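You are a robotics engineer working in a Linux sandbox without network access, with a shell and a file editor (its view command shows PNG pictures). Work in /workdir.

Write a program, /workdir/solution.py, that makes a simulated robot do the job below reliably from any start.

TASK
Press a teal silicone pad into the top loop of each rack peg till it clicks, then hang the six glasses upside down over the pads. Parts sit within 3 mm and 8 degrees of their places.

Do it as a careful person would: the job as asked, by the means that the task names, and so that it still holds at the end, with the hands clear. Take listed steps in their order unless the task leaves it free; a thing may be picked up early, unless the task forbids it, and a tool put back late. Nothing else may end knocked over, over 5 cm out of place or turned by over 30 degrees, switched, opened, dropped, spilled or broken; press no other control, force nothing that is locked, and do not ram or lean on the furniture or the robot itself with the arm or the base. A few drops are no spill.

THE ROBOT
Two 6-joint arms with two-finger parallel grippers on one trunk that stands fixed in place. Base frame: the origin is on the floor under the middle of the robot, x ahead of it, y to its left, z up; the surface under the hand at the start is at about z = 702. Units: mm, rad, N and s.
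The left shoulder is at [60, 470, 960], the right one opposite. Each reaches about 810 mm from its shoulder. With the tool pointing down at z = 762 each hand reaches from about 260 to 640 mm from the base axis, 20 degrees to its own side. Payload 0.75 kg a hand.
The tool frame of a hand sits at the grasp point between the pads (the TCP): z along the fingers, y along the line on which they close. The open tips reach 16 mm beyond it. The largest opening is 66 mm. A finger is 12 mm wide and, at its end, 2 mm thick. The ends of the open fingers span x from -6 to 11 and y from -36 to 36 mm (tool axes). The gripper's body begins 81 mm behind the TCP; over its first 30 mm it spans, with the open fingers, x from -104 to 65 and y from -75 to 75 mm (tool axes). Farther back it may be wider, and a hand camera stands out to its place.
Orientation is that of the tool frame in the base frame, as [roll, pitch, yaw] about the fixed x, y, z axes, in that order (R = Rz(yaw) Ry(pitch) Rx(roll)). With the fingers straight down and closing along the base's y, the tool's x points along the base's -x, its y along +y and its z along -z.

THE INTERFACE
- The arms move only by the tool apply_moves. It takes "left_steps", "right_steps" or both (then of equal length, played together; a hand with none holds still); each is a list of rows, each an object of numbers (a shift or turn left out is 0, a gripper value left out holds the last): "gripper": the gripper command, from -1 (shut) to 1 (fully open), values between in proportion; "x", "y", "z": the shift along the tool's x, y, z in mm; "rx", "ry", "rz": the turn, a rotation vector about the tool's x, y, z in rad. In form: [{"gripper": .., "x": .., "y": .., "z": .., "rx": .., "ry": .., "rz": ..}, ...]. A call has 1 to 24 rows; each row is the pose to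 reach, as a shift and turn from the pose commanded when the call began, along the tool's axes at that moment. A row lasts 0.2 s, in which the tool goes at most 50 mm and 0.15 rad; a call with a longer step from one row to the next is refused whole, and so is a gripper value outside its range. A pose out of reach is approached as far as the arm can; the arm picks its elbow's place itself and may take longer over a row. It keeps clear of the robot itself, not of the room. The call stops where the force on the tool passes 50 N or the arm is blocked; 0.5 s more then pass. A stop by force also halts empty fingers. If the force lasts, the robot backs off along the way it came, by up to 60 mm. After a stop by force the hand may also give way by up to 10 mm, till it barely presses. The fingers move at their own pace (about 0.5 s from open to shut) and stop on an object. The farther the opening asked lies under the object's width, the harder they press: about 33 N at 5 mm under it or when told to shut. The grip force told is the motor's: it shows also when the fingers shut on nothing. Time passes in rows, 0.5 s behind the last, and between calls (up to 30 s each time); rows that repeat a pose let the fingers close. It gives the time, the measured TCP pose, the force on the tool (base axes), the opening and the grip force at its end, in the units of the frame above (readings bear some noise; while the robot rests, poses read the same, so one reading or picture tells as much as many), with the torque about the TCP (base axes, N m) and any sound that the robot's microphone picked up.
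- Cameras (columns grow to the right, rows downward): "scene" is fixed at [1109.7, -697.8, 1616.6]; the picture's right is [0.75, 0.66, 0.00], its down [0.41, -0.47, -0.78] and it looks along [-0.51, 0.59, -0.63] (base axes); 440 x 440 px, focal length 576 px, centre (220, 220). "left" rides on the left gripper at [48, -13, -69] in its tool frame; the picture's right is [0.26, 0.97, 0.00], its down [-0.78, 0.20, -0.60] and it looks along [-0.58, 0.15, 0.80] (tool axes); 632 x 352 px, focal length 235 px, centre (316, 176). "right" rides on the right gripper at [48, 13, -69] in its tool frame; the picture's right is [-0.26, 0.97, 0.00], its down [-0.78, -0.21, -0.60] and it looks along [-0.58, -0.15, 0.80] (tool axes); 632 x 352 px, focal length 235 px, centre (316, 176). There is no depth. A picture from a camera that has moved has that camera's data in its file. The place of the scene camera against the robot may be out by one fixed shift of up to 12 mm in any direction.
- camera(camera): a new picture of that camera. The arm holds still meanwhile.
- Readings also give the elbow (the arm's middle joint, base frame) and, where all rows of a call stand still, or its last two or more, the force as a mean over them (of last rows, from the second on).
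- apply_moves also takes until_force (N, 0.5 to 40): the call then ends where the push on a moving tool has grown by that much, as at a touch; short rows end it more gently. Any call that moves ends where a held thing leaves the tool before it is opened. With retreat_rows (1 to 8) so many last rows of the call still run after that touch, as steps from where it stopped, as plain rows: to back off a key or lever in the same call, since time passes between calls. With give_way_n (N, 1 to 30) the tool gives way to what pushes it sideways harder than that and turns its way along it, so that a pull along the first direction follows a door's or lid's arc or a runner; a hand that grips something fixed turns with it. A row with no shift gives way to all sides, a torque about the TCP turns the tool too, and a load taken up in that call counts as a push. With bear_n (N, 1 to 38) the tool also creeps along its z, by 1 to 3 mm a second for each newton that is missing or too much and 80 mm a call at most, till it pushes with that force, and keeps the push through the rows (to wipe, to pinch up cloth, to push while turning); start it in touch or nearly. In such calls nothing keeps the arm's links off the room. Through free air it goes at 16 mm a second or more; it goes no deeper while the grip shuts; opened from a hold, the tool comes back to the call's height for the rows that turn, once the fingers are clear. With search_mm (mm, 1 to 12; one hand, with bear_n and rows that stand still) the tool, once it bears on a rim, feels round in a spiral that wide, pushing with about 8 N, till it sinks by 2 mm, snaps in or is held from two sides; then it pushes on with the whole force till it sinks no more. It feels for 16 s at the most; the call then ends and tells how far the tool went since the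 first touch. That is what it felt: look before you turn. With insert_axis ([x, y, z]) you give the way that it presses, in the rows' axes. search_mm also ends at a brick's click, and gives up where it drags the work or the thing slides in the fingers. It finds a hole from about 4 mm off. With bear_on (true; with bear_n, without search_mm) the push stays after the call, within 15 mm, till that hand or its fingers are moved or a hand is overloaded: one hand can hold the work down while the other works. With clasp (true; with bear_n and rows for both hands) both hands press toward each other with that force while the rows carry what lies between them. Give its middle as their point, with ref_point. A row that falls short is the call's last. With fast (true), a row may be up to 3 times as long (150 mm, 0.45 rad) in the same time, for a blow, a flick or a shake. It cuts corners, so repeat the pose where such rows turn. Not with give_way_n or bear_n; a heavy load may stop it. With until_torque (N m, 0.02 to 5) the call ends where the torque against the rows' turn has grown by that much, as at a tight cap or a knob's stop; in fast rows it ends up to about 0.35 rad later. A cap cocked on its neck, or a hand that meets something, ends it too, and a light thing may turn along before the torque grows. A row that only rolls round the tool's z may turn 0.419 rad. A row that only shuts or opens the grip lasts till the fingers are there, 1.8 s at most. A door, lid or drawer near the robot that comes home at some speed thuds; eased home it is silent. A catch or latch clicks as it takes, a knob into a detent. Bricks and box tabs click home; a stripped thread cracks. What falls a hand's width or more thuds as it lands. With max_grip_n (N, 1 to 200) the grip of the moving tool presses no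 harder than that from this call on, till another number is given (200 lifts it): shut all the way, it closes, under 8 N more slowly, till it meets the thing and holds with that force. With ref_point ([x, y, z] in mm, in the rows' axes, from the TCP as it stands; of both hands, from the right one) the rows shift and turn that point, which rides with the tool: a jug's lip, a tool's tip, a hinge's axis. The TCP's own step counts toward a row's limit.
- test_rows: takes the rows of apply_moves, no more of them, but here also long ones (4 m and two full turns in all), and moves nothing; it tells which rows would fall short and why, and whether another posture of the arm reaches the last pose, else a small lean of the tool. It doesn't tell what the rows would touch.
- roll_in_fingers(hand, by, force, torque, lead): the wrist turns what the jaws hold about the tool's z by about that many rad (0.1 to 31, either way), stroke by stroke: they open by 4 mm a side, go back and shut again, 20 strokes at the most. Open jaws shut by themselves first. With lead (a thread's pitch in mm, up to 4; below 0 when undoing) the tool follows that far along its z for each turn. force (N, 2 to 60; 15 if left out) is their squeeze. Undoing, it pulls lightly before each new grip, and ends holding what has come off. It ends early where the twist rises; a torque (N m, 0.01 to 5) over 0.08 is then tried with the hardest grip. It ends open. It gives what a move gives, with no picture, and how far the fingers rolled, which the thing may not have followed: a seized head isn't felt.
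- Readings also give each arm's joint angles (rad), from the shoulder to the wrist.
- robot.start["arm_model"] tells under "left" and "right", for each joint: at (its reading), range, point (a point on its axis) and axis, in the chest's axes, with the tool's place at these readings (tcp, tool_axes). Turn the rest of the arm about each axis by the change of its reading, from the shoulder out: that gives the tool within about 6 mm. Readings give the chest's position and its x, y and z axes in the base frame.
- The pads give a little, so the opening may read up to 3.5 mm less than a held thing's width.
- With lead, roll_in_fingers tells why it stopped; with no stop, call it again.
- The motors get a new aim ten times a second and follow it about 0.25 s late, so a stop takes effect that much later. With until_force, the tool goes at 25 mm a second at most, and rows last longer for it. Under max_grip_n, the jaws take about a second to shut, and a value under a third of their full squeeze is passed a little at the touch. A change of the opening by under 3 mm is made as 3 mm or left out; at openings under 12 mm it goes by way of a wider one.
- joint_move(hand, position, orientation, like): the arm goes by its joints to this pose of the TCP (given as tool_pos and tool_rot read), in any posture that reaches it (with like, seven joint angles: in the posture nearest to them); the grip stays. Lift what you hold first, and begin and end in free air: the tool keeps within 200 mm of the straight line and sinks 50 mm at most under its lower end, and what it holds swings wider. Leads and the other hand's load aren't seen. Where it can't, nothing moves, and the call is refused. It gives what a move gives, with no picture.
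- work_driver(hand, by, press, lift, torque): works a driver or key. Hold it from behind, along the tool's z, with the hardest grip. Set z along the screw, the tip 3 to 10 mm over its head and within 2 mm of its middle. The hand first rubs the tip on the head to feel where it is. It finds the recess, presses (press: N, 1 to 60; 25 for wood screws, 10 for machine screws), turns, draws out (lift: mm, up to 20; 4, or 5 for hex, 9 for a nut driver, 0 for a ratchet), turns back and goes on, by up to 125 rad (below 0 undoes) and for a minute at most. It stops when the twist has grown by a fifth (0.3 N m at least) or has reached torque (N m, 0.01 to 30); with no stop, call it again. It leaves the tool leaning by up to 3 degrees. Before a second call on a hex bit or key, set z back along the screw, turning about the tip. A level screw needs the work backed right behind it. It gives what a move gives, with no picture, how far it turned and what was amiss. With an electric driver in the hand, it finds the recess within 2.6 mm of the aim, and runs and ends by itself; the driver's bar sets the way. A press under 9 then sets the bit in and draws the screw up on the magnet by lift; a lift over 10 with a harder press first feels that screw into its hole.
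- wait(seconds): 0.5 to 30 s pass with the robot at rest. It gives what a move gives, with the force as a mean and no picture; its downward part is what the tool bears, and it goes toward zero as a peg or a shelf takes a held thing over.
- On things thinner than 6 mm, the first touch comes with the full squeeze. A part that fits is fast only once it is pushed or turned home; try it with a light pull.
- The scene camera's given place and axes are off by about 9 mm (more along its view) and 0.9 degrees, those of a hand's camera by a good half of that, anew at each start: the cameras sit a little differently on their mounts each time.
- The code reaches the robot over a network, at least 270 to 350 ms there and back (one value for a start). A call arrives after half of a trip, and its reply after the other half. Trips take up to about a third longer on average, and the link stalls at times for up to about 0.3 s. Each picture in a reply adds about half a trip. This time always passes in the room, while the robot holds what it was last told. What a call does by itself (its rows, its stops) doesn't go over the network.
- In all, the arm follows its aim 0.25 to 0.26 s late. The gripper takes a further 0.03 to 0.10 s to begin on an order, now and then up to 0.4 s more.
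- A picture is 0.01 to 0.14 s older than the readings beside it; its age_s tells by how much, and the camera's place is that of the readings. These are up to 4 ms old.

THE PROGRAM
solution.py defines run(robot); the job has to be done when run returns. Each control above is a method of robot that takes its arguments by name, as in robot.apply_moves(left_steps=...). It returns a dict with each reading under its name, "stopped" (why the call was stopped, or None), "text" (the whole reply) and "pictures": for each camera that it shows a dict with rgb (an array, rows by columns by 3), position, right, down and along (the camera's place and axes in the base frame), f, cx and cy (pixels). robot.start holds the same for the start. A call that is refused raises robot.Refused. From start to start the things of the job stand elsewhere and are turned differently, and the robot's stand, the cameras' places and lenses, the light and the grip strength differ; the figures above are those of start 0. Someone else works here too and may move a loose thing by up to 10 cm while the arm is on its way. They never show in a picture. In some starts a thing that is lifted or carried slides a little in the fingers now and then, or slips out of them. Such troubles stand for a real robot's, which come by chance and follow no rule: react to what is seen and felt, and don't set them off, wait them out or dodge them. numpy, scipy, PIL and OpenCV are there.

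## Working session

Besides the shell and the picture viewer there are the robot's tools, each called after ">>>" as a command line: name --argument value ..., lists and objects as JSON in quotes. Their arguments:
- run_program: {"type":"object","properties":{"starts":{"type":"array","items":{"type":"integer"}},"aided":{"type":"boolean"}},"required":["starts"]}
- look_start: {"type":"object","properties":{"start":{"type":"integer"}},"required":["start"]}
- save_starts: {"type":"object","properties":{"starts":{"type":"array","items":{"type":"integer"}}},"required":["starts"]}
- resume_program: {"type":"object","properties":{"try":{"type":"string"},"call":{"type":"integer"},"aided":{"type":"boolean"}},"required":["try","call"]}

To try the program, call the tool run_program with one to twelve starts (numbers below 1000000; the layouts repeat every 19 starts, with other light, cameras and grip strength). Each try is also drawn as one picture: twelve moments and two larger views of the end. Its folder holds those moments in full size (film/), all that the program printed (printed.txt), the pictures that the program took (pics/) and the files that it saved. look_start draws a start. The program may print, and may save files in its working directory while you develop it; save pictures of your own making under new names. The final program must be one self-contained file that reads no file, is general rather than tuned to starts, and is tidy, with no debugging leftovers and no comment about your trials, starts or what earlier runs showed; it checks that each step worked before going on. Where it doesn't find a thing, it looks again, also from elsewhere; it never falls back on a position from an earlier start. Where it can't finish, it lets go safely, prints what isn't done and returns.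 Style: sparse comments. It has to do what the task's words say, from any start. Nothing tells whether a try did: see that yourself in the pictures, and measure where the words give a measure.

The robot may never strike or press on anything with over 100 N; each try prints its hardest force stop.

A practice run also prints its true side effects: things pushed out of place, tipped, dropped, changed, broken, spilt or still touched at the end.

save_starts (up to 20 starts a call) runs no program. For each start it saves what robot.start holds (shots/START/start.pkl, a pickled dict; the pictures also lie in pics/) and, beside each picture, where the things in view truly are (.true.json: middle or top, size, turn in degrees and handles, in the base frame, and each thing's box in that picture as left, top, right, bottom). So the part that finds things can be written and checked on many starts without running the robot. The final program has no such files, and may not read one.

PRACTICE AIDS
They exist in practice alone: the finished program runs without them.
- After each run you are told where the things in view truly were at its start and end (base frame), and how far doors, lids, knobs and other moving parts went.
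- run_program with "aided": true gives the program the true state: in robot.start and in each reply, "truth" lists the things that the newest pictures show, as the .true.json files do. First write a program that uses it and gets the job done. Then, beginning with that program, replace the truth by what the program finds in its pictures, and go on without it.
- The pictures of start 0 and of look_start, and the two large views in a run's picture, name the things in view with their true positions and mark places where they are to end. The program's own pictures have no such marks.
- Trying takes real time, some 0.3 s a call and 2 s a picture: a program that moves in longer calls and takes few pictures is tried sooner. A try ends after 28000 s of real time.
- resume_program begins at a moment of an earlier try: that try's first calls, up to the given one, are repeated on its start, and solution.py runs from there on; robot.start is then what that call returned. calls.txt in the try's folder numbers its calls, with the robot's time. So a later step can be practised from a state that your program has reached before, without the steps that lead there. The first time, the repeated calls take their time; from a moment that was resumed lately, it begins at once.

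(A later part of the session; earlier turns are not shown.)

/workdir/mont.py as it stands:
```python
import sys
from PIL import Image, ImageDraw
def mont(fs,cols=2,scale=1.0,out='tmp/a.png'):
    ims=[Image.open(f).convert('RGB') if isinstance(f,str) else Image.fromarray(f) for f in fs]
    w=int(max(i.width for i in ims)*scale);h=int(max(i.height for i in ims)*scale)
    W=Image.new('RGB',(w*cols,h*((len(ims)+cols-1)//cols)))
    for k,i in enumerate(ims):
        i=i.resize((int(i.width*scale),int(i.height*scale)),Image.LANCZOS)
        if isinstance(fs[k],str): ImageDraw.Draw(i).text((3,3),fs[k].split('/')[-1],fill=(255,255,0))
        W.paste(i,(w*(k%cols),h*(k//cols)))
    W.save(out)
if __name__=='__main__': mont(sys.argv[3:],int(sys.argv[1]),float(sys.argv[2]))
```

```bash
cd /workdir && cat src/j_slide.py src/k_glasses.py src/l_fallen.py src/z_run.py
```

```text
# ---- Sliding the rack by an end of its handle

BAR = np.array([0, -90.0, 198])
BASE = grid([-78, 78], [-122, 0, 122], [0])
TRAIL = 220.0


def dragged(rack, *legs):
    """Poses that the rack passes while its handle is led along straight legs; it trails as a cart does."""
    bar, heading, poses = place(rack, BAR), heading_of(rack[:3, 1]), []
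    for stop, count in legs:
        share, back = np.linspace(0, 1, count)[bool(poses):, None], heading_of(bar - stop)
        headings = back + 2 * np.arctan(np.tan((heading - back) / 2) * np.exp(-share * norm(stop - bar) / TRAIL))
        poses.append(pose(turn(2, headings - np.pi / 2), bar + share[..., None] * (stop - bar)) @ shift(-BAR))
        bar, heading = stop, headings[-1]
    return np.swapaxes(np.concatenate(poses), 0, 1)


def plan_slide(cell):
    """A way that brings all pegs within the right arm's reach, over the part of the table next to the robot."""
    rack, shoulder = cell.rack, SHOULDER["right"]
    inward, onward, reach, bearing = grid([0, 20, 50, 100], [25, 50], [325, 345, 365], np.arange(30, 61, 3) * DEG).T
    via = place(rack, BAR - np.outer(inward, X) - np.outer(onward, Y))
    goal = np.c_[shoulder[0] + reach * np.cos(bearing), shoulder[1] + reach * np.sin(bearing), via[:, 2]]
    ways = dragged(rack, (via, 4), (goal, 13))
    base = place(ways, BASE).reshape(len(ways), -1, 3)
    before = place(inv(rack), base)
    wrists = place(ways[:, -1], LOOPS * [2.1, 1.3, 1]) - shoulder
    cost = norm(wrists[..., :2]).max(1) + 0.1 * (inward + onward) + 3 * np.maximum(255 - base[..., 0].min(1), 0)
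    cost += 3 * np.maximum(np.minimum(before[..., 0] + 100, -180 - before[..., 1]), 0).max(1)
    for spot in cell.glasses:
        cost += 25 * in_the_way(np.swapaxes(ways, 0, 1), spot, 60)
    return ways[np.argmin(cost)]


def apart(racks, rack):
    return norm(place(racks, BASE) - place(rack, BASE)).max(-1)


def choose_hold(cell, ahead):
    """An arm, its hold on the handle, and how many of the poses ahead it can follow with it."""
    roll, lean, flip = grid(np.arange(-40, 21, 10), np.arange(-10, 51, 10), [90, -90]).T * DEG
    choices = []
    for arm in (cell.right, cell.left):
        bar = cell.size * BAR * [1, MIRROR[arm.side], 1]
        holds = shift(bar) @ turn(1, roll) @ turn(0, np.pi + MIRROR[arm.side] * lean) @ turn(2, flip) @ shift(-Z)
        tools, points = cell.rack @ holds, cell.obstacles(arm)
        runs = np.cumprod(arm.leeway(ahead[:, None] @ holds) > 0.1, 0).sum(0)
        points = points[norm(points - place(cell.rack, bar)) > 36]
        room = np.minimum(cell.room(arm, tools, 30, points=points), cell.room(arm, tools @ shift(-45 * Z), 30))
        best = cell.choose(arm, tools, np.where(runs > 0, room, -np.inf), 15 * np.abs(roll) + 8 * lean - 10 * runs)
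        if best is not None:
            choices.append((arm, holds[best], runs[best]))
            LOG('  hold', arm.side, roll[best] / DEG, lean[best] / DEG, flip[best] / DEG, room[best], runs[best])
    if not choices:
        raise Failed("the rack's handle is out of reach")
    return max(choices, key=lambda choice: choice[2])


def slide(cell, way, failures):
    """Leads the rack along the way, taking a new hold where an arm's reach or a slip calls for it."""
    for near_enough in np.array([20, 22, 25, 30, 35]) + 10 * failures:
        cell.seek_rack()
        LOG('slide: off', apart(way[-1], cell.rack), cell.rack[:2, 3], heading_of(cell.rack[:3, 0]) / DEG)
        TRUE('tray', cell.rack[:3, 3] + 8 * Z)
        if apart(way[-1], cell.rack) < near_enough:
            return True
        ahead = way[min(np.argmin(apart(way, cell.rack)) + 1, len(way) - 1):]
        arm, hold, count = choose_hold(cell, ahead)
        cell.travel(arm, cell.rack @ hold @ shift(-45 * Z), width=30)
        cell.sight_rack(arm, arm.look())
        try:
            arm.line(cell.rack @ hold, speed=60)
            arm.settle(cell.rack @ hold, 1.5)
            if 2 < arm.grip(0) < 12:
                arm.drag(ahead[:count] @ hold)
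        finally:
            cell.estimate.put(arm.tool @ inv(hold))
            cell.estimate.loosen(10)
            arm.relax()
            arm.release(30)
            arm.line(arm.tool @ shift(-45 * Z), speed=60)
    raise Failed("the rack doesn't slide to its place")


def bring_rack(cell, failures):
    return slide(cell, cell.way, failures)


def return_rack(cell, failures):
    return cell.way is None or slide(cell, cell.way[::-1], failures)


def clear_way(cell, failures):
    """Sets aside one thing that lies in the rack's way. Tells whether the way is clear."""
    for look_again in (True, False):
        cell.way = plan_slide(cell)
        pads = [i for i, spot in enumerate(cell.pads) if not pad_can_stay(cell.way, spot)]
        glasses = [i for i, spot in enumerate(cell.glasses) if in_the_way(cell.way, spot, 60)]
        LOG('in the way', pads, glasses)
        pads.sort(key=lambda i: norm(cell.pads[i] - SHOULDER["right"]))
        jobs = [(take_glass, i) for i in glasses] + [(take_pad, i) for i in pads]
        if jobs:
            take, index = jobs[failures % len(jobs)]
            set_aside(cell, take(cell, index))
            return False
        if look_again:
            cell.survey()
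    return True
# ---- Handling glasses. They are wider than the fingertips open, so the left hand takes them by the wall, and the
# right hand by the foot, slantwise and deep between its fingers, where these stand farther apart.

PEG_ORDER = (1, 4, 0, 2, 3, 5)
PINCH_HEIGHT = 94.0
FOOT_HOLD = shift([-19.4, 0, -32]) @ turn(1, -25 * DEG) @ shift(-11 * Z)


def rim_grips(cell, spot):
    """Tool poses that pinch an upright glass's wall, and how far each of them leans along it, camera up."""
    spin, lean, flip = grid(SPINS[::2], np.array([0, 18, 30, 40, 50, 60]) * DEG, [np.pi / 2, -np.pi / 2]).T
    wall = shift(spot) @ turn(2, spin) @ shift(cell.size * np.array([39.6, 0, PINCH_HEIGHT])) @ turn(1, np.pi + 0.07)
    inset = np.c_[np.full(len(lean), -1.5), 0 * lean, 6 * np.sin(lean) - 4]
    return wall @ turn(2, flip) @ turn(1, lean) @ shift(inset), lean


def find_rim(cell, arm, spot, least):
    """Where a hand's camera sees a glass stand, near a spot, or None."""
    view = arm.look()
    found = spot_glasses([view], spot - 110, spot + 110, cell.table, cell.size, 0.75, 0)
    LOG('  rim', spot, [(f[0] - spot, round(float(f[1]), 2)) for f in found[:2]])
    KEEP('rim', view=view, guess=shift(spot), size=cell.size, table=cell.table)
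    return next((other for other, score in found if score > least and nearest(other, cell.glasses) > 50), None)


def go_over_glass(cell, spot):
    """Brings a hand over a glass. Returns its arm and the tool pose that pinches the glass's wall."""
    tools, lean = rim_grips(cell, spot)
    for arm in (cell.left, cell.right):
        grip = cell.choose_low(arm, tools, 30, 50 * lean)
        if grip is not None:
            LOG('glass', spot, arm.side, 'lean', angle_between(grip[:3, 2], -Z) / DEG)
            cell.travel(arm, shift(60 * Z) @ grip, width=OPEN)
            return arm, grip
    raise Failed("a glass stands where no hand can get at it")


def take_glass(cell, index):
    """Lifts a glass by its wall. Returns the arm that holds it."""
    spot = cell.glasses.pop(index)
    for _ in range(3):
        arm, grip = go_over_glass(cell, spot)
        seen = find_rim(cell, arm, spot, 0.27)
        if seen is None:
            raise Failed("a glass isn't where it was seen")
        moved, spot = seen - spot, seen
        if norm(moved) < 12:
            break
    else:
        raise Failed("a glass isn't made out")
    grip = shift(moved) @ grip
    TRUE('embossed', spot + 52 * Z)
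    with arm.dip():
        for height in (32, 1.5):
            arm.line(shift(height * Z) @ grip, speed=50, width=30)
            seen = find_rim(cell, arm, spot, 0.2)
            if seen is not None and norm(seen - spot) > 8:
                raise Failed("a glass has moved")
        arm.settle(grip, (2.5, 1.2, 2))
        arm.glass = inv(arm.tool) @ shift(spot)
        arm.glass[1, 3] = place(inv(grip), spot)[1]
        arm.grip(0)
    LOG('  pinch', arm.width)
    if arm.width < 1.2:
        raise Failed("a glass wasn't gripped")
    return arm


def plan_handover(cell, held):
    """Where the left hand offers the glass, level under its fingers and low, and how the right hand comes at it."""
    left, right, pinch = cell.left, cell.right, heading_of(inv(held)[:3, 3])
    x, y, heading, dip, spin = grid([280, 320, 370], [0, 60, 120], [70, 90, 110], [-15, 0, 15], SPINS[::3]).T
    for up in (170, 205, 250, 320, 400):
        offers = pose(aim(heading * DEG, dip * DEG, np.pi - pinch), np.c_[x, y, np.full(len(x), cell.table + up)])
        poses = [(right, offers @ turn(2, spin) @ shift(-back * Z) @ inv(FOOT_HOLD)) for back in (0, 50, 100)]
        poses.append((left, offers @ inv(held)))
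        ease = np.min([arm.leeway(tools) for arm, tools in poses], 0)
        twisted = np.nan_to_num(np.abs(right.inverse(poses[0][1])[:, [3, 5]]).sum(1))
        order = np.argsort(0.03 * twisted - np.minimum(ease, 0.45))[:(ease > 0.3).sum()]
        for some in np.array_split(order, 8):
            room = np.min([cell.room(arm, tools[some]) for arm, tools in poses], 0)
            for best in some[room > 35]:
                LOG('handover', x[best], y[best], up, heading[best], dip[best], ease[best], left.inverse(poses[3][1][best]), right.inverse(poses[0][1][best]))
                return offers[best], spin[best]
    raise Failed("there is no room to hand a glass over")


def find_foot(cell, glass):
    """Comes at an offered glass along its axis, looking as it goes. Returns the glass's pose."""
    arm, views = cell.right, []
    for back in (100, 70, 35):
        arm.line(glass @ shift(-back * Z) @ inv(FOOT_HOLD), speed=60)
        views.append(arm.look())
        KEEP('offer', view=views[-1], guess=glass, size=cell.size)
        for share in (back / 90, 0.35):
            spread = share * np.array([0.06, 0.06, 0.001, 3, 3, 3])
            glass, quality = fit_glass(views, glass, spread, cell.size, pivot=PINCH_HEIGHT)
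        LOG('  foot', back, untwist(inv(arm.tool @ FOOT_HOLD @ shift(back * Z)) @ glass) * [57, 57, 57, 1, 1, 1], quality)
        if quality < 0.36:
            raise Failed("an offered glass isn't made out")
    return glass


def grip_foot(cell, glass):
    arm = cell.right
    for back in (16, 0):
        tool = glass @ shift(-back * Z) @ inv(FOOT_HOLD)
        arm.line(tool, speed=30)
        arm.settle(tool, (1.6, 1, 1.6 + back / 8), FOOT_HOLD)
    LOG('  at', untwist(inv(arm.tool @ FOOT_HOLD) @ glass) * [57, 57, 57, 1, 1, 1])
    if not 55 < arm.grip(0) < OPEN - 0.8:
        LOG('  width', arm.width)
        arm.release(OPEN)
        raise Failed("the right hand doesn't get hold of a glass")
    arm.glass = FOOT_HOLD


def hand_over(cell):
    left, right = cell.left, cell.right
    offer, spin = plan_handover(cell, left.glass)
    cell.travel(left, offer @ inv(left.glass))
    LOG('  offered', left.width)
    glass, cell.at_work = left.tool @ left.glass @ turn(2, spin), None
    cell.travel(right, glass @ shift(-100 * Z) @ inv(FOOT_HOLD), width=OPEN)
    with right.dip(-glass[:3, 2]):
        grip_foot(cell, find_foot(cell, glass))
        left.release(24)
    cell.at_work = left.side


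def check_glass(cell, view):
    arm = cell.right
    seen, quality = fit_glass([view], arm.tool @ arm.glass, (0.015, 0.04, 0.001, 2, 0.3, 1), cell.size)
    LOG('  held', untwist(inv(arm.tool @ FOOT_HOLD) @ seen) * [57, 57, 57, 1, 1, 1], quality, arm.width)
    KEEP('ingrip', view=view, guess=arm.tool @ arm.glass, size=cell.size, spread=(0.015, 0.04, 0.001, 2, 0.3, 1))
    if arm.width < 50:
        raise Failed("a glass has left the right hand")
    arm.glass = inv(arm.tool) @ seen
    return seen


def go_over_peg(cell, peg, hold, height):
    """Brings the right hand over a peg, a little outward, where the fingertips can pass the rack's handle.
    Returns how the glass will hang, in the rack's frame."""
    arm, (x, y, _) = cell.right, LOOPS[peg]
    places = cell.hanging(peg) @ turn(2, np.pi * (x > 0) + SPINS / 4)
    tools = cell.rack @ places @ inv(hold)
    room = cell.room(arm, tools, points=cell.obstacles(arm, but=peg))
    best = cell.choose(arm, tools, room, 8 * np.abs(SPINS / 4) - 5 * np.clip(room, -3, 12), least=-3)
    if best is None:
        raise Failed("a peg is out of reach")
    LOG('hang', peg, SPINS[best] / 4 / DEG, room[best], arm.leeway(tools[best]))
    cell.travel(arm, cell.rack @ shift([7 * np.sign(x), 0.035 * y, height]) @ places[best] @ inv(hold), OPEN)
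    return places[best]


def let_go_at(cell, peg, glass):
    arm = cell.right
    arm.rise(3, speed=20)
    arm.settle(shift(1.8 * Z) @ glass @ shift(cell.drift) @ inv(arm.glass), (0.6, 0.6, 1), arm.glass)
    LOG('  drop', (inv(glass) @ arm.tool @ arm.glass)[:3, 3], cell.drift[:2])
    cell.hung[peg] = np.inf
    arm.release(OPEN)
    arm.rise(35, speed=40)


def centre_glass(cell, peg, glass, limits):
    """From just above a peg, takes its glass up again and again till it is no farther off its pad than the limit."""
    arm = cell.right
    for limit in limits + (np.inf,):
        view = arm.look()
        KEEP('hung', view=view, guess=glass, size=cell.size, spread=(0.02, 0.02, 0.001, 2, 2, 2))
        seen, _ = fit_glass([view], glass, (0.005, 0.005, 0.001, 9, 9, 1), cell.size)
        seen, quality = fit_glass([view], seen, (0.02, 0.02, 0.001, 2, 2, 2), cell.size)
        off = pad_under(view, seen, cell.size) if quality > 0.35 else None
        LOG('  hung', seen[:3, 3] - glass[:3, 3], seen[:2, 2] / DEG, quality, 'off', None if off is None else off @ seen[:3, :2])
        CHECK(peg, seen, off)
        if off is None and peg in cell.hung:
            raise Failed("a hung glass isn't made out")
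        if off is None:
            break
        if cell.hung.get(peg) == np.inf:
            cell.drift = np.clip(cell.drift + 0.5 * np.clip(off @ seen[:3, :3], -3, 3), -3, 3)
        cell.hung[peg] = norm(off)
        if norm(off) < limit:
            break
        grip_foot(cell, seen)
        del cell.hung[peg]
        check_glass(cell, arm.look())
        glass = pose(glass, seen[:3, 3] + off)
        let_go_at(cell, peg, glass)


def hang_glass(cell, peg):
    """Hangs the glass in the right hand over a pad."""
    arm = cell.right
    for _ in range(3):
        held, hanging = arm.glass, go_over_peg(cell, peg, arm.glass, 120)
        view = arm.look()
        check_glass(cell, view)
        if norm((arm.glass - held)[:3, 3]) < 2.5:
            break
    goal = cell.sight_rack(arm, view) @ hanging
    with arm.dip():
        arm.line(shift(-78 * Z) @ arm.tool, shift(12 * Z) @ goal @ inv(arm.glass), speed=70)
        arm.lower(goal @ inv(arm.glass))
        LOG('  down', (arm.tool @ arm.glass)[:3, 3] - goal[:3, 3], (arm.forward(arm.goal) @ arm.glass)[2, 3] - goal[2, 3], arm.force)
        view = arm.look()
        glass = check_glass(cell, view)
        off = pad_under(view, glass, cell.size)
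        LOG('  off', off)
        arm.relax()
        if norm((glass - goal)[:3, 3]) > 10:
            raise Failed("a glass doesn't come to rest on its pad")
        goal = goal if off is None else pose(goal, glass[:3, 3] + off)
        let_go_at(cell, peg, goal)
        centre_glass(cell, peg, goal, (1.5, 1.5, 1.7, 1.9, 2.1))


def inspect_peg(cell, peg):
    """Centres the glass on a peg if need be. Tells whether there is one."""
    hanging = go_over_peg(cell, peg, FOOT_HOLD, 120)
    with cell.right.dip():
        cell.right.rise(-82)
        centre_glass(cell, peg, cell.rack @ hanging, (2.1, 2.0, 2.2, 2.5))
    return peg in cell.hung
# ---- Glasses that have slipped and fallen

def plan_raising(cell, glass):
    """An arm and its tool poses: down before a lying glass's mouth, in over its wall, and up with it till it stands."""
    spot, share = np.r_[place(glass, GLASS_HEIGHT / 2 * Z)[:2], cell.table + 4], np.linspace(0, 1, 7)[:, None]
    rising = tipped_glass(spot, heading_of(glass[:3, 2]) + share * SPINS[9::9], LYING * (1 - share), cell.size)
    coming = np.array([shift(110 * Z) @ glass @ shift(29 * Z), glass @ shift(29 * Z), glass])
    stages, grips = np.vstack([np.broadcast_to(coming[:, None], rising[:3].shape), rising]), rim_grips(cell, 0 * Z)[0]
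    tools = (stages[:, :, None] @ grips[place(glass @ grips, TIP)[:, 2] > cell.table + 22]).reshape(10, -1, 4, 4)
    for arm in (cell.left, cell.right):
        steady = (np.abs(np.diff(arm.inverse(tools), axis=0)) < 0.9).all((0, 2))
        ways = tools[:, steady & (arm.leeway(tools).min(0) > 0.1)]
        room = np.min([cell.room(arm, stage, 30) for stage in ways], 0)
        if (room > 6).any():
            merit = np.minimum(room, 25) - 15 * ways[:, :, 2, 2].max(0) - 2 * np.ptp(arm.inverse(ways), 0).sum(1)
            return arm, ways[:, np.argmax(np.where(room > 6, merit, -np.inf))]
    return None


def raise_glass(cell, arm, tools):
    LOG('raise', arm.side, angle_between(tools[:, :3, 2], -Z) / DEG)
    cell.travel(arm, tools[0], width=30)
    with arm.dip():
        with suppress(Failed):
            arm.line(*tools[1:3], speed=45)
            if arm.grip(0) > 1.2:
                arm.line(*tools[3:], speed=60)
                arm.lower(shift(-2 * Z) @ tools[-1])
            else:
                arm.line(tools[1], speed=45)
        LOG('  raised', arm.width)
        arm.release(30)


def pull_glass(cell, glass):
    """Draws a lying glass along foot first, with the open fingers set astride it."""
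    flip, lean = grid([0, np.pi], np.arange(-45, 46, 15) * DEG).T
    top, pull = shift(place(glass, 20 * Z) + 22 * Z), shift(glass[:3, 2] * [-90, -90, 0])
    tools = top @ turn(2, heading_of(glass[:3, 2]) + flip) @ turn(1, np.pi + lean) @ shift(-TIP)
    for arm in (cell.left, cell.right):
        room = np.min([cell.room(arm, move @ tools, 60) for move in (shift(60 * Z), np.eye(4), pull)], 0)
        best = cell.choose(arm, tools, room, 100 * np.abs(lean))
        if best is not None and off_rack(cell.rack, (pull @ glass)[:3, 3]) > 30:
            LOG('pull', arm.side, lean[best] / DEG)
            cell.travel(arm, shift(60 * Z) @ tools[best], width=55 * cell.size)
            with arm.dip():
                arm.line(shift(8 * Z) @ tools[best], speed=50)
                arm.lower(shift(4 * Z) @ tools[best])
                return arm.line(pull @ shift(-3 * Z) @ arm.forward(arm.goal), speed=30, loaded=True)
    raise Failed("a glass lies where no hand can get at it")


def take_upturned_glass(cell, glass):
    arm = cell.right
    tool = cell.choose_low(arm, glass @ turn(2, SPINS) @ inv(FOOT_HOLD), OPEN)
    if tool is None:
        raise Failed("a glass stands where no hand can get at it")
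    cell.travel(arm, shift(100 * Z) @ tool, width=OPEN)
    with arm.dip():
        grip_foot(cell, find_foot(cell, tool @ FOOT_HOLD))


def retrieve_glass(cell, glass):
    """Takes a glass that is upside down; stands one up that lies on its side, or else draws it into the open."""
    if glass[2, 2] < -0.5:
        take_upturned_glass(cell, glass)
    elif plan := plan_raising(cell, glass):
        raise_glass(cell, *plan)
    else:
        pull_glass(cell, glass)
# ---- The job

def hang_next_glass(cell, failures):
    free = [peg for peg in PEG_ORDER if peg not in cell.hung]
    if not free:
        return all(inspect_peg(cell, peg) for peg in PEG_ORDER)
    if cell.right.glass is None:
        if failures and inspect_peg(cell, free[0]):  # a glass that slipped may have fallen onto its peg
            return False
        fetch_glass(cell, failures)
    if cell.right.glass is not None:
        hang_glass(cell, free[0])
    return False


def fetch_glass(cell, failures):
    """Gets a glass into the right hand, or else a step nearer to that."""
    if cell.glasses:
        arm = take_glass(cell, np.argsort(nearest(cell.glasses, SHOULDER["left"]))[failures % len(cell.glasses)])
        if arm is cell.left and angle_between(arm.tool[:3, 2], -Z) < 24 * DEG:
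            hand_over(cell)
        else:
            set_aside(cell, arm)
    elif failures and cell.fallen:
        retrieve_glass(cell, cell.fallen.pop(failures % len(cell.fallen)))
    else:
        raise Failed("a glass wasn't found")


def empty_hands(cell, keep_glass=False):
    for arm in cell.arms.values():
        if arm.width < 1.2:
            arm.pad = arm.glass = None
        if arm.pad is not None or arm.glass is not None and not (keep_glass and arm.holds_foot):
            set_aside(cell, arm)


def recover(cell):
    near = cell.arms[cell.at_work or "right"].tool[:3, 3]
    empty_hands(cell, keep_glass=True)
    with suppress(Failed):
        cell.seek_rack()
    if cell.right.glass is None:
        cell.survey(near=near)


def persist(cell, step):
    """Repeats a step till it reports the end. After a failure the table is looked over anew."""
    failures = 0
    for _ in range(40):
        SAVE(cell, step.__name__)
        try:
            if failures:
                recover(cell)
            if step(cell, failures):
                return
            failures = 0
        except Failed as reason:
            LOG('FAILED', reason)
            failures += 1
            if failures > 6:
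                raise
    raise Failed("the work doesn't come to an end")


def fill_rack(cell):
    views = cell.calibrate()
    LOG(gauge(cell))
    cell.survey(views)
    for step in (clear_way, bring_rack, fit_next_pad, hang_next_glass):
        persist(cell, step)


def park(cell):
    for arm in cell.arms.values():
        cell.travel(arm, rest_pose(arm))


def run(robot):
    cell = Cell(robot)
    for stage in (fill_rack, empty_hands, lambda cell: persist(cell, return_rack), park):
        try:
            stage(cell)
        except Failed as reason:
            print("Gave up a step:", reason)
    LOG('END', np.array(list(cell.hung.values())))
    FINAL()
    missing = {"pads aren't in": 6 - len(cell.padded), "glasses aren't hung": 6 - len(cell.hung),
               "glasses may hang off the middle of their pads": sum(off > 3 for off in cell.hung.values())}
    for what, count in missing.items():
        if count:
            print(f"Not done: {count} {what}")
    if cell.way is not None and norm((cell.way[0] - cell.rack)[:2, 3]) > 45:
        print("Not done: the rack isn't back in its place")
```

```bash
cd /workdir && cat L; echo; grep -n -B22 -A14 "FAILED" runs/067_start10/printed.txt | cut -c1-170
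```

```text
#!/bin/bash
# L [run-prefix] : log without sightings
d=$(ls -d /workdir/runs/${1}* | tail -1); echo $d; grep -v ' sight \|SAVED' $d/log.txt | sed 's/  */ /g; s/\[ /[/g; s/array//g' | cut -c1-170; tail -3 $d/printed.txt
```

```bash
cd /workdir && grep -n -B40 -A32 "FAILED a pad" runs/067_start11/printed.txt | cut -c1-150; grep -n -B12 -A5 "FAILED the right" runs/067_start11/printed.txt runs/067_start8/printed.txt | cut -c1-190
```

```text
(no output)
```

```bash
cd /workdir && ./L 067_start10 | grep -B22 -A24 "FAILED" 
```

```text
571 1219 held [0.53 -0.22 -0. 1.04 0.21 0.35] 0.55 63.7
575 1226 drop [0.79 -0.45 -1.02] [1.24 -0.49]
578 1231 hung [0.33 -0.99 -0.31] [-0.07 1.24] 0.5 off [-0. 0.87]
578 1231 TRUEOFF 2 [-1.03 0.97] err [1.03 -0.09] tilt 180 rack [(363.0, -219.0, -110.0)]
579 1234 glass [648.5 445. 700.6] left lean 4.01
582 1241 rim [648.5 445. 700.6] [(([1. , 0.25, -0.3 ]), 0.6), (([73.75, 82. , -0.3 ]), 0.16)]
582 1241 true embossed [645.0, 448.0, 751.0] est-true [0.8 -0.04 -0.3 ] tilt 0 yaw 47.0
584 1244 rim [649.5 445.25 700.3 ] [(([0.25, -0.5 , 0. ]), 0.53)]
586 1247 rim [649.5 445.25 700.3 ] [(([0.25, -0.5 , 0. ]), 0.34)]
589 1254 pinch 3.2
589 1254 handover 280.0 120.0 170 90.0 15.0 0.35 [0.22 0.72 2.49 1.8 1.79 -1.76] [1.06 0.87 1.25 1.31 0.72 -1.02]
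591 1263 offered 3.2
594 1269 foot 100 [1.04 -1.39 -0.15 0.26 0.6 -1.89] 0.55
596 1272 foot 70 [-1.06 0.26 -0.09 0.52 -0.58 0.02] 0.61
598 1275 foot 35 [-0.36 -0.35 0.01 -0.47 0.17 -0.92] 0.63
600 1281 at [0.18 0.13 0.04 -0.86 0.41 0.6 ]
603 1288 hang 3 -26.25 5.46 0.57
608 1304 held [-1.36 -0.2 0. 0.22 -0.29 0.62] 0.59 63.0
610 1311 down [11.16 14.12 55.67] -1.0 [-9.4 -4.8 44.6]
611 1311 held [-1.78 -0.18 -0.01 0.1 -0.43 0.3 ] 0.59 63.0
611 1311 under 0.19
611 1311 off None
613 1317 FAILED a glass doesn't come to rest on its pad
616 1327 by pads [0. 0. 0.8 -7.32 19.78 0. ] [0.57]
616 1327 true glass rack [381.0, -204.0, 813.0] est-true [-3.53 1.31 0.2 ] tilt 0 yaw -115.0
616 1327 hang 3 -27.5 4.7 0.55
619 1337 held [-1.73 -0.02 -0.01 0.18 -0.35 0.77] 0.61 63.0
622 1346 down [0.91 -0.5 1.9 ] -3.0 [-4.1 -4.4 6.1]
623 1346 held [-1.95 0.36 0. -0.17 -0.51 0.19] 0.54 63.0
623 1346 off [4.8 0.3 0.06]
631 1359 drop [0.75 -0.47 -2.07] [1.24 -0.05]
634 1363 hung [-0.86 -0.28 -0.32] [0.67 -0.66] 0.53 off [2.1 0.35]
634 1363 TRUEOFF 3 [2. 0.13] err [0.1 0.22] tilt 180 rack [(382.0, -205.0, -115.0)]
638 1372 at [-0.11 0.16 -0.12 0.3 0.58 0.02]
640 1374 held [0.29 -1.07 0. 2.24 0.08 0.03] 0.49 63.7
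646 1384 drop [2.14 -0.71 -2.1 ] [2.29 0.12]
649 1388 hung [1.93 0.47 0.64] [-0.53 -0.26] 0.51 off [-0.98 0.35]
649 1388 TRUEOFF 3 [-1.06 0.93] err [0.08 -0.58] tilt 180 rack [(382.0, -205.0, -115.0)]
650 1392 glass [656. 299.5 700.6] left lean 4.01
654 1403 rim [656. 299.5 700.6] [(([-0.5 , 0.25, -0.3 ]), 0.57)]
654 1403 true embossed [652.0, 302.0, 751.0] est-true [0.08 0.47 -0.3 ] tilt 0 yaw 125.0
656 1406 rim [655.5 299.75 700.3 ] [(([0.25, -0.5 , 0. ]), 0.55)]
658 1409 rim [655.5 299.75 700.3 ] [(([0.25, -0.5 , 0. ]), 0.45)]
662 1417 pinch 3.7
662 1417 handover 280.0 120.0 205 70.0 15.0 0.39 [0.21 0.64 2.15 1.51 1.81 -1.32] [1.11 0.78 1.44 2.04 0.63 -0.82]
664 1427 offered 3.7
667 1433 foot 100 [1.26 -1.28 -0.01 -0.07 0.59 -3.35] 0.6
```

```bash
cd /workdir && ./L 067_start11 | grep -B36 -A32 "FAILED a pad" ; ./L 067_start11 | grep -B12 -A3 "FAILED the right";  ./L 067_start8 | grep -B12 -A3 "FAILED the right"
```

```text
277 590 pad right [258. -62.25 730.13] [-0.22 0.97 -0.65] 1.0 lean 0.0 
283 599 between [-0.75 0.36 0.41] 0.98
284 601 gripped 32.2
286 604 held [0.32 0.06 -0.86] 0.97 32.0
286 604 press 3 46
289 610 held [-0.83 0.11 1.64] 1.0 32.6
291 615 touch [-0.02 0.54 4.02]
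292 617 push 5 [0.46 0.88 3.93] [1. 1.3 14.4] 32.6
293 620 push 12 [0.76 0.88 3.93] [0. 0.5 20.2] 32.6
294 622 push 19 [0.74 0.66 3.82] [-1.7 -1.6 25.6] 32.6
295 624 ! None snap
295 624 push 26 [0.55 0.26 2.22] [-5.2 -5.4 28.6] 32.6
299 632 shows 1.0
301 637 pad right [257.5 -127.46 730.02] [-0.39 0.8 -0.63] 0.96 lean 0.0 
305 643 between [-0.54 -0.28 0.21] 0.98
306 645 gripped 32.2
308 648 held [0.71 0.08 -0.75] 1.0 32.2
308 648 press 4 46
311 654 held [-0.85 0.13 1.85] 0.94 32.2
315 662 touch [0.97 -0.46 4.31]
316 664 push 5 [1.63 0.29 3.52] [1.6 0.1 14.2] 32.6
317 666 push 12 [1.55 0.08 3.5 ] [-2.2 -3.9 17.3] 32.6
318 668 push 19 [1.55 0.17 3.3 ] [0.4 -0.9 23.2] 32.6
319 670 push 26 [1.63 0.07 1.71] [1.2 -1.3 27.2] 32.6
320 672 push 33 [1.85 -0.22 0.6 ] [3.8 1.5 35. ] 32.6
321 674 push 39 [1.73 -0.21 0.3 ] [1.5 0.1 36.6] 32.6
325 682 shows 1.0
325 682 press 4 14
334 697 touch [0.22 -0.64 3.12]
335 699 push 5 [-2.56 -0.47 -1.36] [-1.9 -0.9 7. ] 13.8
336 701 push 12 [-2.55 -0.47 -1.66] [-2. -1.4 13.9] 13.8
337 703 push 19 [-2.54 -0.47 -1.76] [-1.2 -2.3 19.1] 13.8
338 705 push 26 [-2.43 -0.54 -1.85] [-0.9 -1.1 25.5] 13.8
339 707 push 33 [-2.23 -0.54 -1.85] [-3.6 -4.3 30.4] 13.8
340 709 push 39 [-2.14 -0.55 -1.95] [-1.1 -1.9 34.4] 13.8
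344 717 shows 0.86
344 717 FAILED a pad doesn't click in
346 720 find [33, 140, 141, 32]
346 720 true glass rack [386.0, -233.0, 828.0] est-true [2.09 -0.81 -2.93] tilt 0 yaw -121.0
365 756 survey 9 pads [[285.0, -468.0], [367.0, -41.0]] glasses [[378.0, 343.0], [540.0, 188.0], [414.0, 223.0], [630.0, 190.0], [488.0, 478.0], [734.0, 271.0]]
368 762 find [33, 135, 137, 39]
368 762 true glass rack [386.0, -233.0, 828.0] est-true [2.03 -1.03 -2.97] tilt 0 yaw -121.0
368 762 shows 0.66
370 767 perched [6.82 -1.79 -2.53] 0.88
373 771 between [0.85 -0.51 -3.63] 0.5
374 774 gripped 32.0
376 776 held [1.48 -0.43 -3.2 ] 0.73 32.0
376 776 press 4 46
379 781 held [0.06 -0.06 0.38] 0.71 32.0
383 789 touch [-0.21 1.1 3.89]
384 791 push 5 [-1.17 -0.15 -0.32] [-0.1 -1.4 6. ] 32.6
385 793 push 12 [-0.95 -0.36 -0.53] [2. 0.7 10. ] 32.6
386 795 push 19 [-0.68 -0.45 -0.84] [2. 0.2 16.6] 32.6
387 797 push 26 [-0.58 -0.56 -0.84] [1.7 1.4 23.7] 32.6
388 799 push 33 [0.32 -0.66 -2.35] [-1.2 -1.9 26.6] 32.3
389 801 ! None snap
389 801 push 39 [-0.07 -1.5 -4.95] [4. 3.8 29.7] 32.6
393 808 shows 1.0
395 814 pad right [284.25 -467.06 730.6 ] [-0.27 0.61 0.02] 1.0 lean 15.0 
398 818 between [0.02 0.05 -0.17] 1.0
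399 820 gripped 32.0
401 823 held [0.26 0.09 -0.32] 1.0 32.0
401 823 press 5 46
404 830 held [-0.14 0.14 0.93] 0.97 32.6
407 836 touch [0.49 -0.25 5.41]
408 838 push 5 [0.34 0.06 4.1 ] [0.1 0. 14.4] 32.6
409 840 push 12 [0.37 0.19 3.75] [2. -0.1 23.1] 32.6
410 842 ! None snap
410 842 push 19 [0.45 -0.33 2.64] [-0.1 -1. 28.5] 32.6
776 1661 TRUEOFF 5 [-1.4 0.21] err [0.87 -0.56] tilt 180 rack [(376.0, -228.0, -117.0)]
780 1670 by pads [0. 0. 0.17 0.72 0.9 0. ] [0.86]
780 1670 true glass rack [376.0, -228.0, 828.0] est-true [3.64 -1.33 -3. ] tilt 0 yaw -117.0
780 1670 slide: off 338.57 [378.88 -227.36] -27.78
780 1670 true tray [377.0, -229.0, 721.0] est-true [2.66 -0.31 -2.5 ] tilt 0 yaw -117.0
780 1670 hold right -10.0 0.0 90.0 11.67 15
780 1670 hold left -40.0 20.0 -90.0 3.44 15
785 1682 lag [-2.19 -6.19 -3.72] lead [0.5 0.03 -0.81 0.12 -0.14 0.22] 6.6 [-7.6 -8. -2. ]
786 1685 lag [-2.22 -0.73 -3.64] lead [0.42 -0.26 -1.11 0.04 -0.23 -0.04] 6.6 [-7.8 -8.3 -5.7]
787 1688 lag [-2.44 0.79 -3.51] lead [0.15 -0.27 -1.81 0.1 0.4 -0.56] 6.6 [-9.7 -9.1 -6.2]
788 1690 lag [-0.63 -1.56 -3.56] lead [0.29 -0.57 -1.95 -0.06 0.26 -0.2 ] 6.6 [-12.1 -10.6 -8.8]
789 1695 lag [-2.62 1.46 -3.11] lead [0.04 -0.19 -3.26 -0.06 0.8 -0.33] 6.6 [-16.9 -11.8 -9.9]
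791 1699 FAILED the right arm can't reach
793 1703 by pads [0. 0. -0.17 0.35 0.96 0. ] [0.89]
793 1703 true glass rack [553.0, -34.0, 828.0] est-true [2.64 -0.45 -3.24] tilt 0 yaw -84.0
793 1703 survey 0 pads [] glasses []
654 1445 true tray [395.0, -173.0, 716.0] est-true [1.17 0.92 -2.4 ] tilt 0 yaw -139.0
654 1445 hold right 0.0 -10.0 90.0 13.58 15
654 1445 hold left -40.0 20.0 90.0 3.45 15
659 1456 lag [-9.01 -4.41 -4.24] lead [-0.12 0.08 -1.27 -0.37 -0.88 -0.16] 6.7 [-17.2 -11.6 0.2]
660 1460 lag [2.05 -3.82 -3.94] lead [0.33 -0.2 -1.62 -0.14 -0.41 0.06] 6.7 [-17. -12.4 -4.5]
661 1464 lag [2.81 -4.8 -3.92] lead [0.88 -0.53 -1.82 0.09 -0.03 -0.24] 6.7 [-16.4 -12.2 -7.2]
662 1467 lag [0.33 0.74 -3.41] lead [0.9 -0.45 -2.59 -0.11 0.93 -0.79] 6.7 [-19. -12.1 -12.1]
663 1469 lag [6.51 -16.93 2.71] lead [2.51 0. -3.02 0.54 0.58 0.3 ] 6.7 [-19.5 -19.2 -9.5]
664 1472 lag [-2.09 11.43 -0.18] lead [1.51 -0.68 -1.67 0.23 0.64 -0.63] 6.7 [0.7 -3.9 -7.9]
665 1474 lag [-2.94 8.66 -3.59] lead [0.73 -0.48 -2.68 -0.16 1.98 -0.9 ] 6.7 [25.2 15.3 -5.2]
666 1475 lag [-6.74 6.98 -1.91] lead [-0.03 -0.31 -3.35 -0.76 1.84 -1.06] 7.0 [-15.5 -8.4 -15.4]
667 1477 lag [-4.02 5.05 -3.03] lead [-0.55 -0.7 -3.18 -1.15 1.49 -0.57] 6.7 [-16.6 -8.3 -14.1]
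669 1482 FAILED the right arm can't reach
671 1485 by pads [0. 0. -2.21 5.44 -1.23 0. ] [0.87]
671 1485 true glass rack [547.0, -110.0, 823.0] est-true [2.44 0.27 -3.11] tilt 0 yaw -90.0
671 1485 survey 0 pads [] glasses []
```

```bash
cd /workdir && sed 's/  */ /g; s/\[ /[/g; s/array//g' runs/067_start10/log.txt | grep -v "SAVED\|rim \|foot \|pinch\|offered\|handover\|true emb" | awk '$1>385 && $1<625' | cut -c1-160
```

```text
391 828 drop [0.46 -0.04 -2.25] [0.8 0.2]
394 833 hung [-0.26 -0.06 0.44] [-0.07 -0.51] 0.54 off [-0.18 0.6 ]
394 833 TRUEOFF 1 [0.42 0.91] err [-0.59 -0.31] tilt 180 rack [(376.0, -224.0, -115.0)]
395 837 glass [486.5 386.5 700.6] left lean 4.01
416 885 at [0.34 -0.07 -0.26 0.27 -0.26 -0.2 ]
419 892 hang 4 0.0 15.43 0.65
424 910 held [-0.96 -0.14 0.01 1.36 -0.27 -0.27] 0.61 63.5
424 910 sight right 121 [0.04 -0.08 0.04] [0.79 0.37 0.5 ] 0.35
427 918 down [2.3 0.05 1.54] -3.0 [-0.9 1.1 9.4]
428 918 held [-1.45 -1.14 0.01 1.88 -0.28 -0.16] 0.54 63.2
428 918 off [-3.09 0.74 0.04]
432 925 drop [1.01 0.55 -1.89] [0.71 0.5 ]
435 930 hung [-1.07 0.06 0.04] [-0.12 -0.67] 0.54 off [1.11 -0.32]
435 930 TRUEOFF 4 [0.91 -0.42] err [0.2 0.09] tilt 180 rack [(377.0, -224.0, -115.0)]
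436 934 glass [377. 154. 700.6] left lean 4.01
460 989 at [-0.01 -0.22 0.16 0.54 -0.25 -0.66]
463 996 hang 0 26.25 5.46 0.53
469 1018 held [0.64 2.81 0.02 1.42 -0.01 -3.31] 0.41 64.2
469 1018 hang 0 30.0 5.02 0.54
471 1020 held [0.73 6.88 -0.03 0.68 0.39 -3.95] 0.52 64.2
471 1020 sight right 47 [0.26 -0.21 0.14] [0.31 1.9 1.3 ] 1.87
474 1029 down [0.18 0.32 2. ] -3.0 [3.1 -0.9 7.1]
475 1029 held [0.92 6.83 -0.05 0.73 0.53 -3.9 ] 0.57 64.2
475 1029 off [-2.73 2.53 -0.02]
480 1038 drop [0.83 -0.08 -2.15] [1.27 0.34]
483 1042 hung [-0.76 2.01 0.67] [-0.44 -0.76] 0.56 off [3.9 -1.94]
483 1042 TRUEOFF 0 [4.76 -1.52] err [-0.87 -0.42] tilt 180 rack [(371.0, -221.0, -113.0)]
487 1052 at [-0.1 -0.16 0.07 -0.99 -0.62 0.14]
489 1053 held [-0.89 -0.18 0.02 -1.44 -0.18 0.67] 0.54 61.4
493 1061 drop [2.35 -0.6 -0.91] [2.77 -0.63]
496 1065 hung [-4.46 2.28 -0.36] [-0.23 0.21] 0.55 off [1.79 -0.84]
496 1065 TRUEOFF 0 [1.97 -1.05] err [-0.18 0.2 ] tilt 180 rack [(367.0, -220.0, -111.0)]
499 1072 at [-0. 0.24 0.18 0.92 0.19 0.35]
501 1074 held [0.19 -0.16 -0.01 1.42 0.19 0.51] 0.55 62.8
509 1087 settle 7 [-0.78 -0.06 -0.22]
509 1087 drop [3.78 -1. -1.58] [3. -1.05]
512 1091 hung [-2.9 2.12 -0.01] [0.02 0.24] 0.52 off [1.22 -0.44]
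512 1091 TRUEOFF 0 [1.39 -0.23] err [-0.17 -0.2 ] tilt 180 rack [(363.0, -219.0, -110.0)]
513 1095 glass [506. 238. 700.6] left lean 4.01
536 1147 at [0.15 0.33 0.1 0.45 0.08 0.77]
539 1154 hang 2 -26.25 4.79 0.83
544 1171 held [-0.67 4.93 0.01 1.02 -0.29 -1.63] 0.52 64.6
544 1171 sight right 58 [0.6 -1.24 4.37] [-2.77 4.64 2. ] 18.2
547 1179 down [1.11 0.64 1.74] -3.0 [-0.7 -1.5 14.6]
548 1179 held [-2.22 5.74 0.04 0.43 -0.76 -2. ] 0.59 64.6
548 1179 under 0.44
548 1179 off [-5.53 5.46 0.24]
552 1187 drop [2.93 -1.19 -1.71] [3. -1.27]
555 1191 hung [-3.14 -1.02 -0.03] [0.7 0.19] 0.53 off [-1.75 2.05]
555 1191 TRUEOFF 2 [-2.06 1.94] err [0.31 0.11] tilt 180 rack [(363.0, -219.0, -110.0)]
558 1199 at [0.41 -0.3 0.13 -0.11 -0.19 -0.68]
560 1201 held [0.39 -0.19 0. -0.33 0.19 -0.48] 0.52 63.0
563 1206 drop [2. -0.25 -1.39] [2.12 -0.25]
566 1210 hung [-1.52 0.35 -0.3 ] [0.34 0.65] 0.52 off [-1.77 -0.49]
566 1210 TRUEOFF 2 [-2. -0.06] err [0.23 -0.43] tilt 180 rack [(363.0, -219.0, -110.0)]
569 1217 at [-0.09 -0.17 0.02 0.93 0.61 0.37]
571 1219 held [0.53 -0.22 -0. 1.04 0.21 0.35] 0.55 63.7
575 1226 drop [0.79 -0.45 -1.02] [1.24 -0.49]
578 1231 hung [0.33 -0.99 -0.31] [-0.07 1.24] 0.5 off [-0. 0.87]
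578 1231 TRUEOFF 2 [-1.03 0.97] err [1.03 -0.09] tilt 180 rack [(363.0, -219.0, -110.0)]
579 1234 glass [648.5 445. 700.6] left lean 4.01
600 1281 at [0.18 0.13 0.04 -0.86 0.41 0.6 ]
603 1288 hang 3 -26.25 5.46 0.57
608 1304 held [-1.36 -0.2 0. 0.22 -0.29 0.62] 0.59 63.0
608 1304 sight right 33 [-0.12 -1.2 4.63] [3.05 -24.51 -6.21] 21.13
610 1311 down [11.16 14.12 55.67] -1.0 [-9.4 -4.8 44.6]
611 1311 held [-1.78 -0.18 -0.01 0.1 -0.43 0.3 ] 0.59 63.0
611 1311 under 0.19
611 1311 off None
613 1317 FAILED a glass doesn't come to rest on its pad
616 1327 by pads [0. 0. 0.8 -7.32 19.78 0. ] [0.57]
616 1327 sight right 55 [0.32 0.7 -0.93] [-1.47 0.4 -0.83] 0.49
616 1327 true glass rack [381.0, -204.0, 813.0] est-true [-3.53 1.31 0.2 ] tilt 0 yaw -115.0
616 1327 hang 3 -27.5 4.7 0.55
619 1337 held [-1.73 -0.02 -0.01 0.18 -0.35 0.77] 0.61 63.0
619 1337 sight right 41 [0.39 0.28 -1.59] [0.9 9.43 2.12] 7.34
622 1346 down [0.91 -0.5 1.9 ] -3.0 [-4.1 -4.4 6.1]
623 1346 held [-1.95 0.36 0. -0.17 -0.51 0.19] 0.54 63.0
623 1346 off [4.8 0.3 0.06]
```

```bash
cd /workdir && cat t/kv.py | head -40; ls runs/067_start10 | head; ls runs/067_start10/pics | sed -n '1,5p'; cat t/pv.py
```

```text
import sys; sys.path.insert(0,'/workdir')
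from lib import *
from mont import mont
d=sys.argv[1]; ns=[int(a) for a in sys.argv[2:]]
K=kept('/workdir/runs/'+d); ims=[];seen=set()
for k in K:
    if k['n'] in ns and k['n'] not in seen:
        seen.add(k['n']); rgb=k['rgb'] if 'rgb' in k else k['view'][0]
        im=(255*(rgb/255.)**.75).astype(np.uint8); cv2.putText(im,str(k['n']),(5,20),0,.6,(255,255,0)); ims.append(im)
mont(ims,2,1.3)
calls.txt
film
film.png
keep.pkl
log.txt
pics
printed.txt
solution.py
state_100.pkl
state_116.pkl
000_left.json
000_left.png
000_right.json
000_right.png
000_scene.json
"""pv.py RUN n...: shows the pictures taken at these call numbers"""
import sys,glob; sys.path.insert(0,'/workdir')
import numpy as np, cv2
from PIL import Image
from mont import mont
def table(d):
    d='/workdir/runs/'+d
    calls=[int(l.split()[0].rstrip(':.')) for l in open(d+'/calls.txt') if 'camera' in l and l.split()[0].rstrip(':.').isdigit()]
    pics=sorted((f for f in glob.glob(d+'/pics/*.png') if not f.split('/')[-1].startswith('000')),key=lambda f:int(f.split('/')[-1].split('_')[0]))
    return calls,pics
if __name__=='__main__':
    calls,pics=table(sys.argv[1]); print(len(calls),len(pics)); ims=[]
    for n in sys.argv[2:]:
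        i=int(np.argmin(np.abs(np.array(calls)-int(n)))); im=(255*(np.array(Image.open(pics[i]).convert('RGB'))/255.)**.7).astype(np.uint8); cv2.putText(im,str(calls[i]),(5,20),0,.6,(255,255,0)); ims.append(im)
    mont(ims,2,1.0)
```

```bash
cd /workdir && python t/kv.py 067_start10 471 475 483 489 496 501
```

```text
(no output)
```

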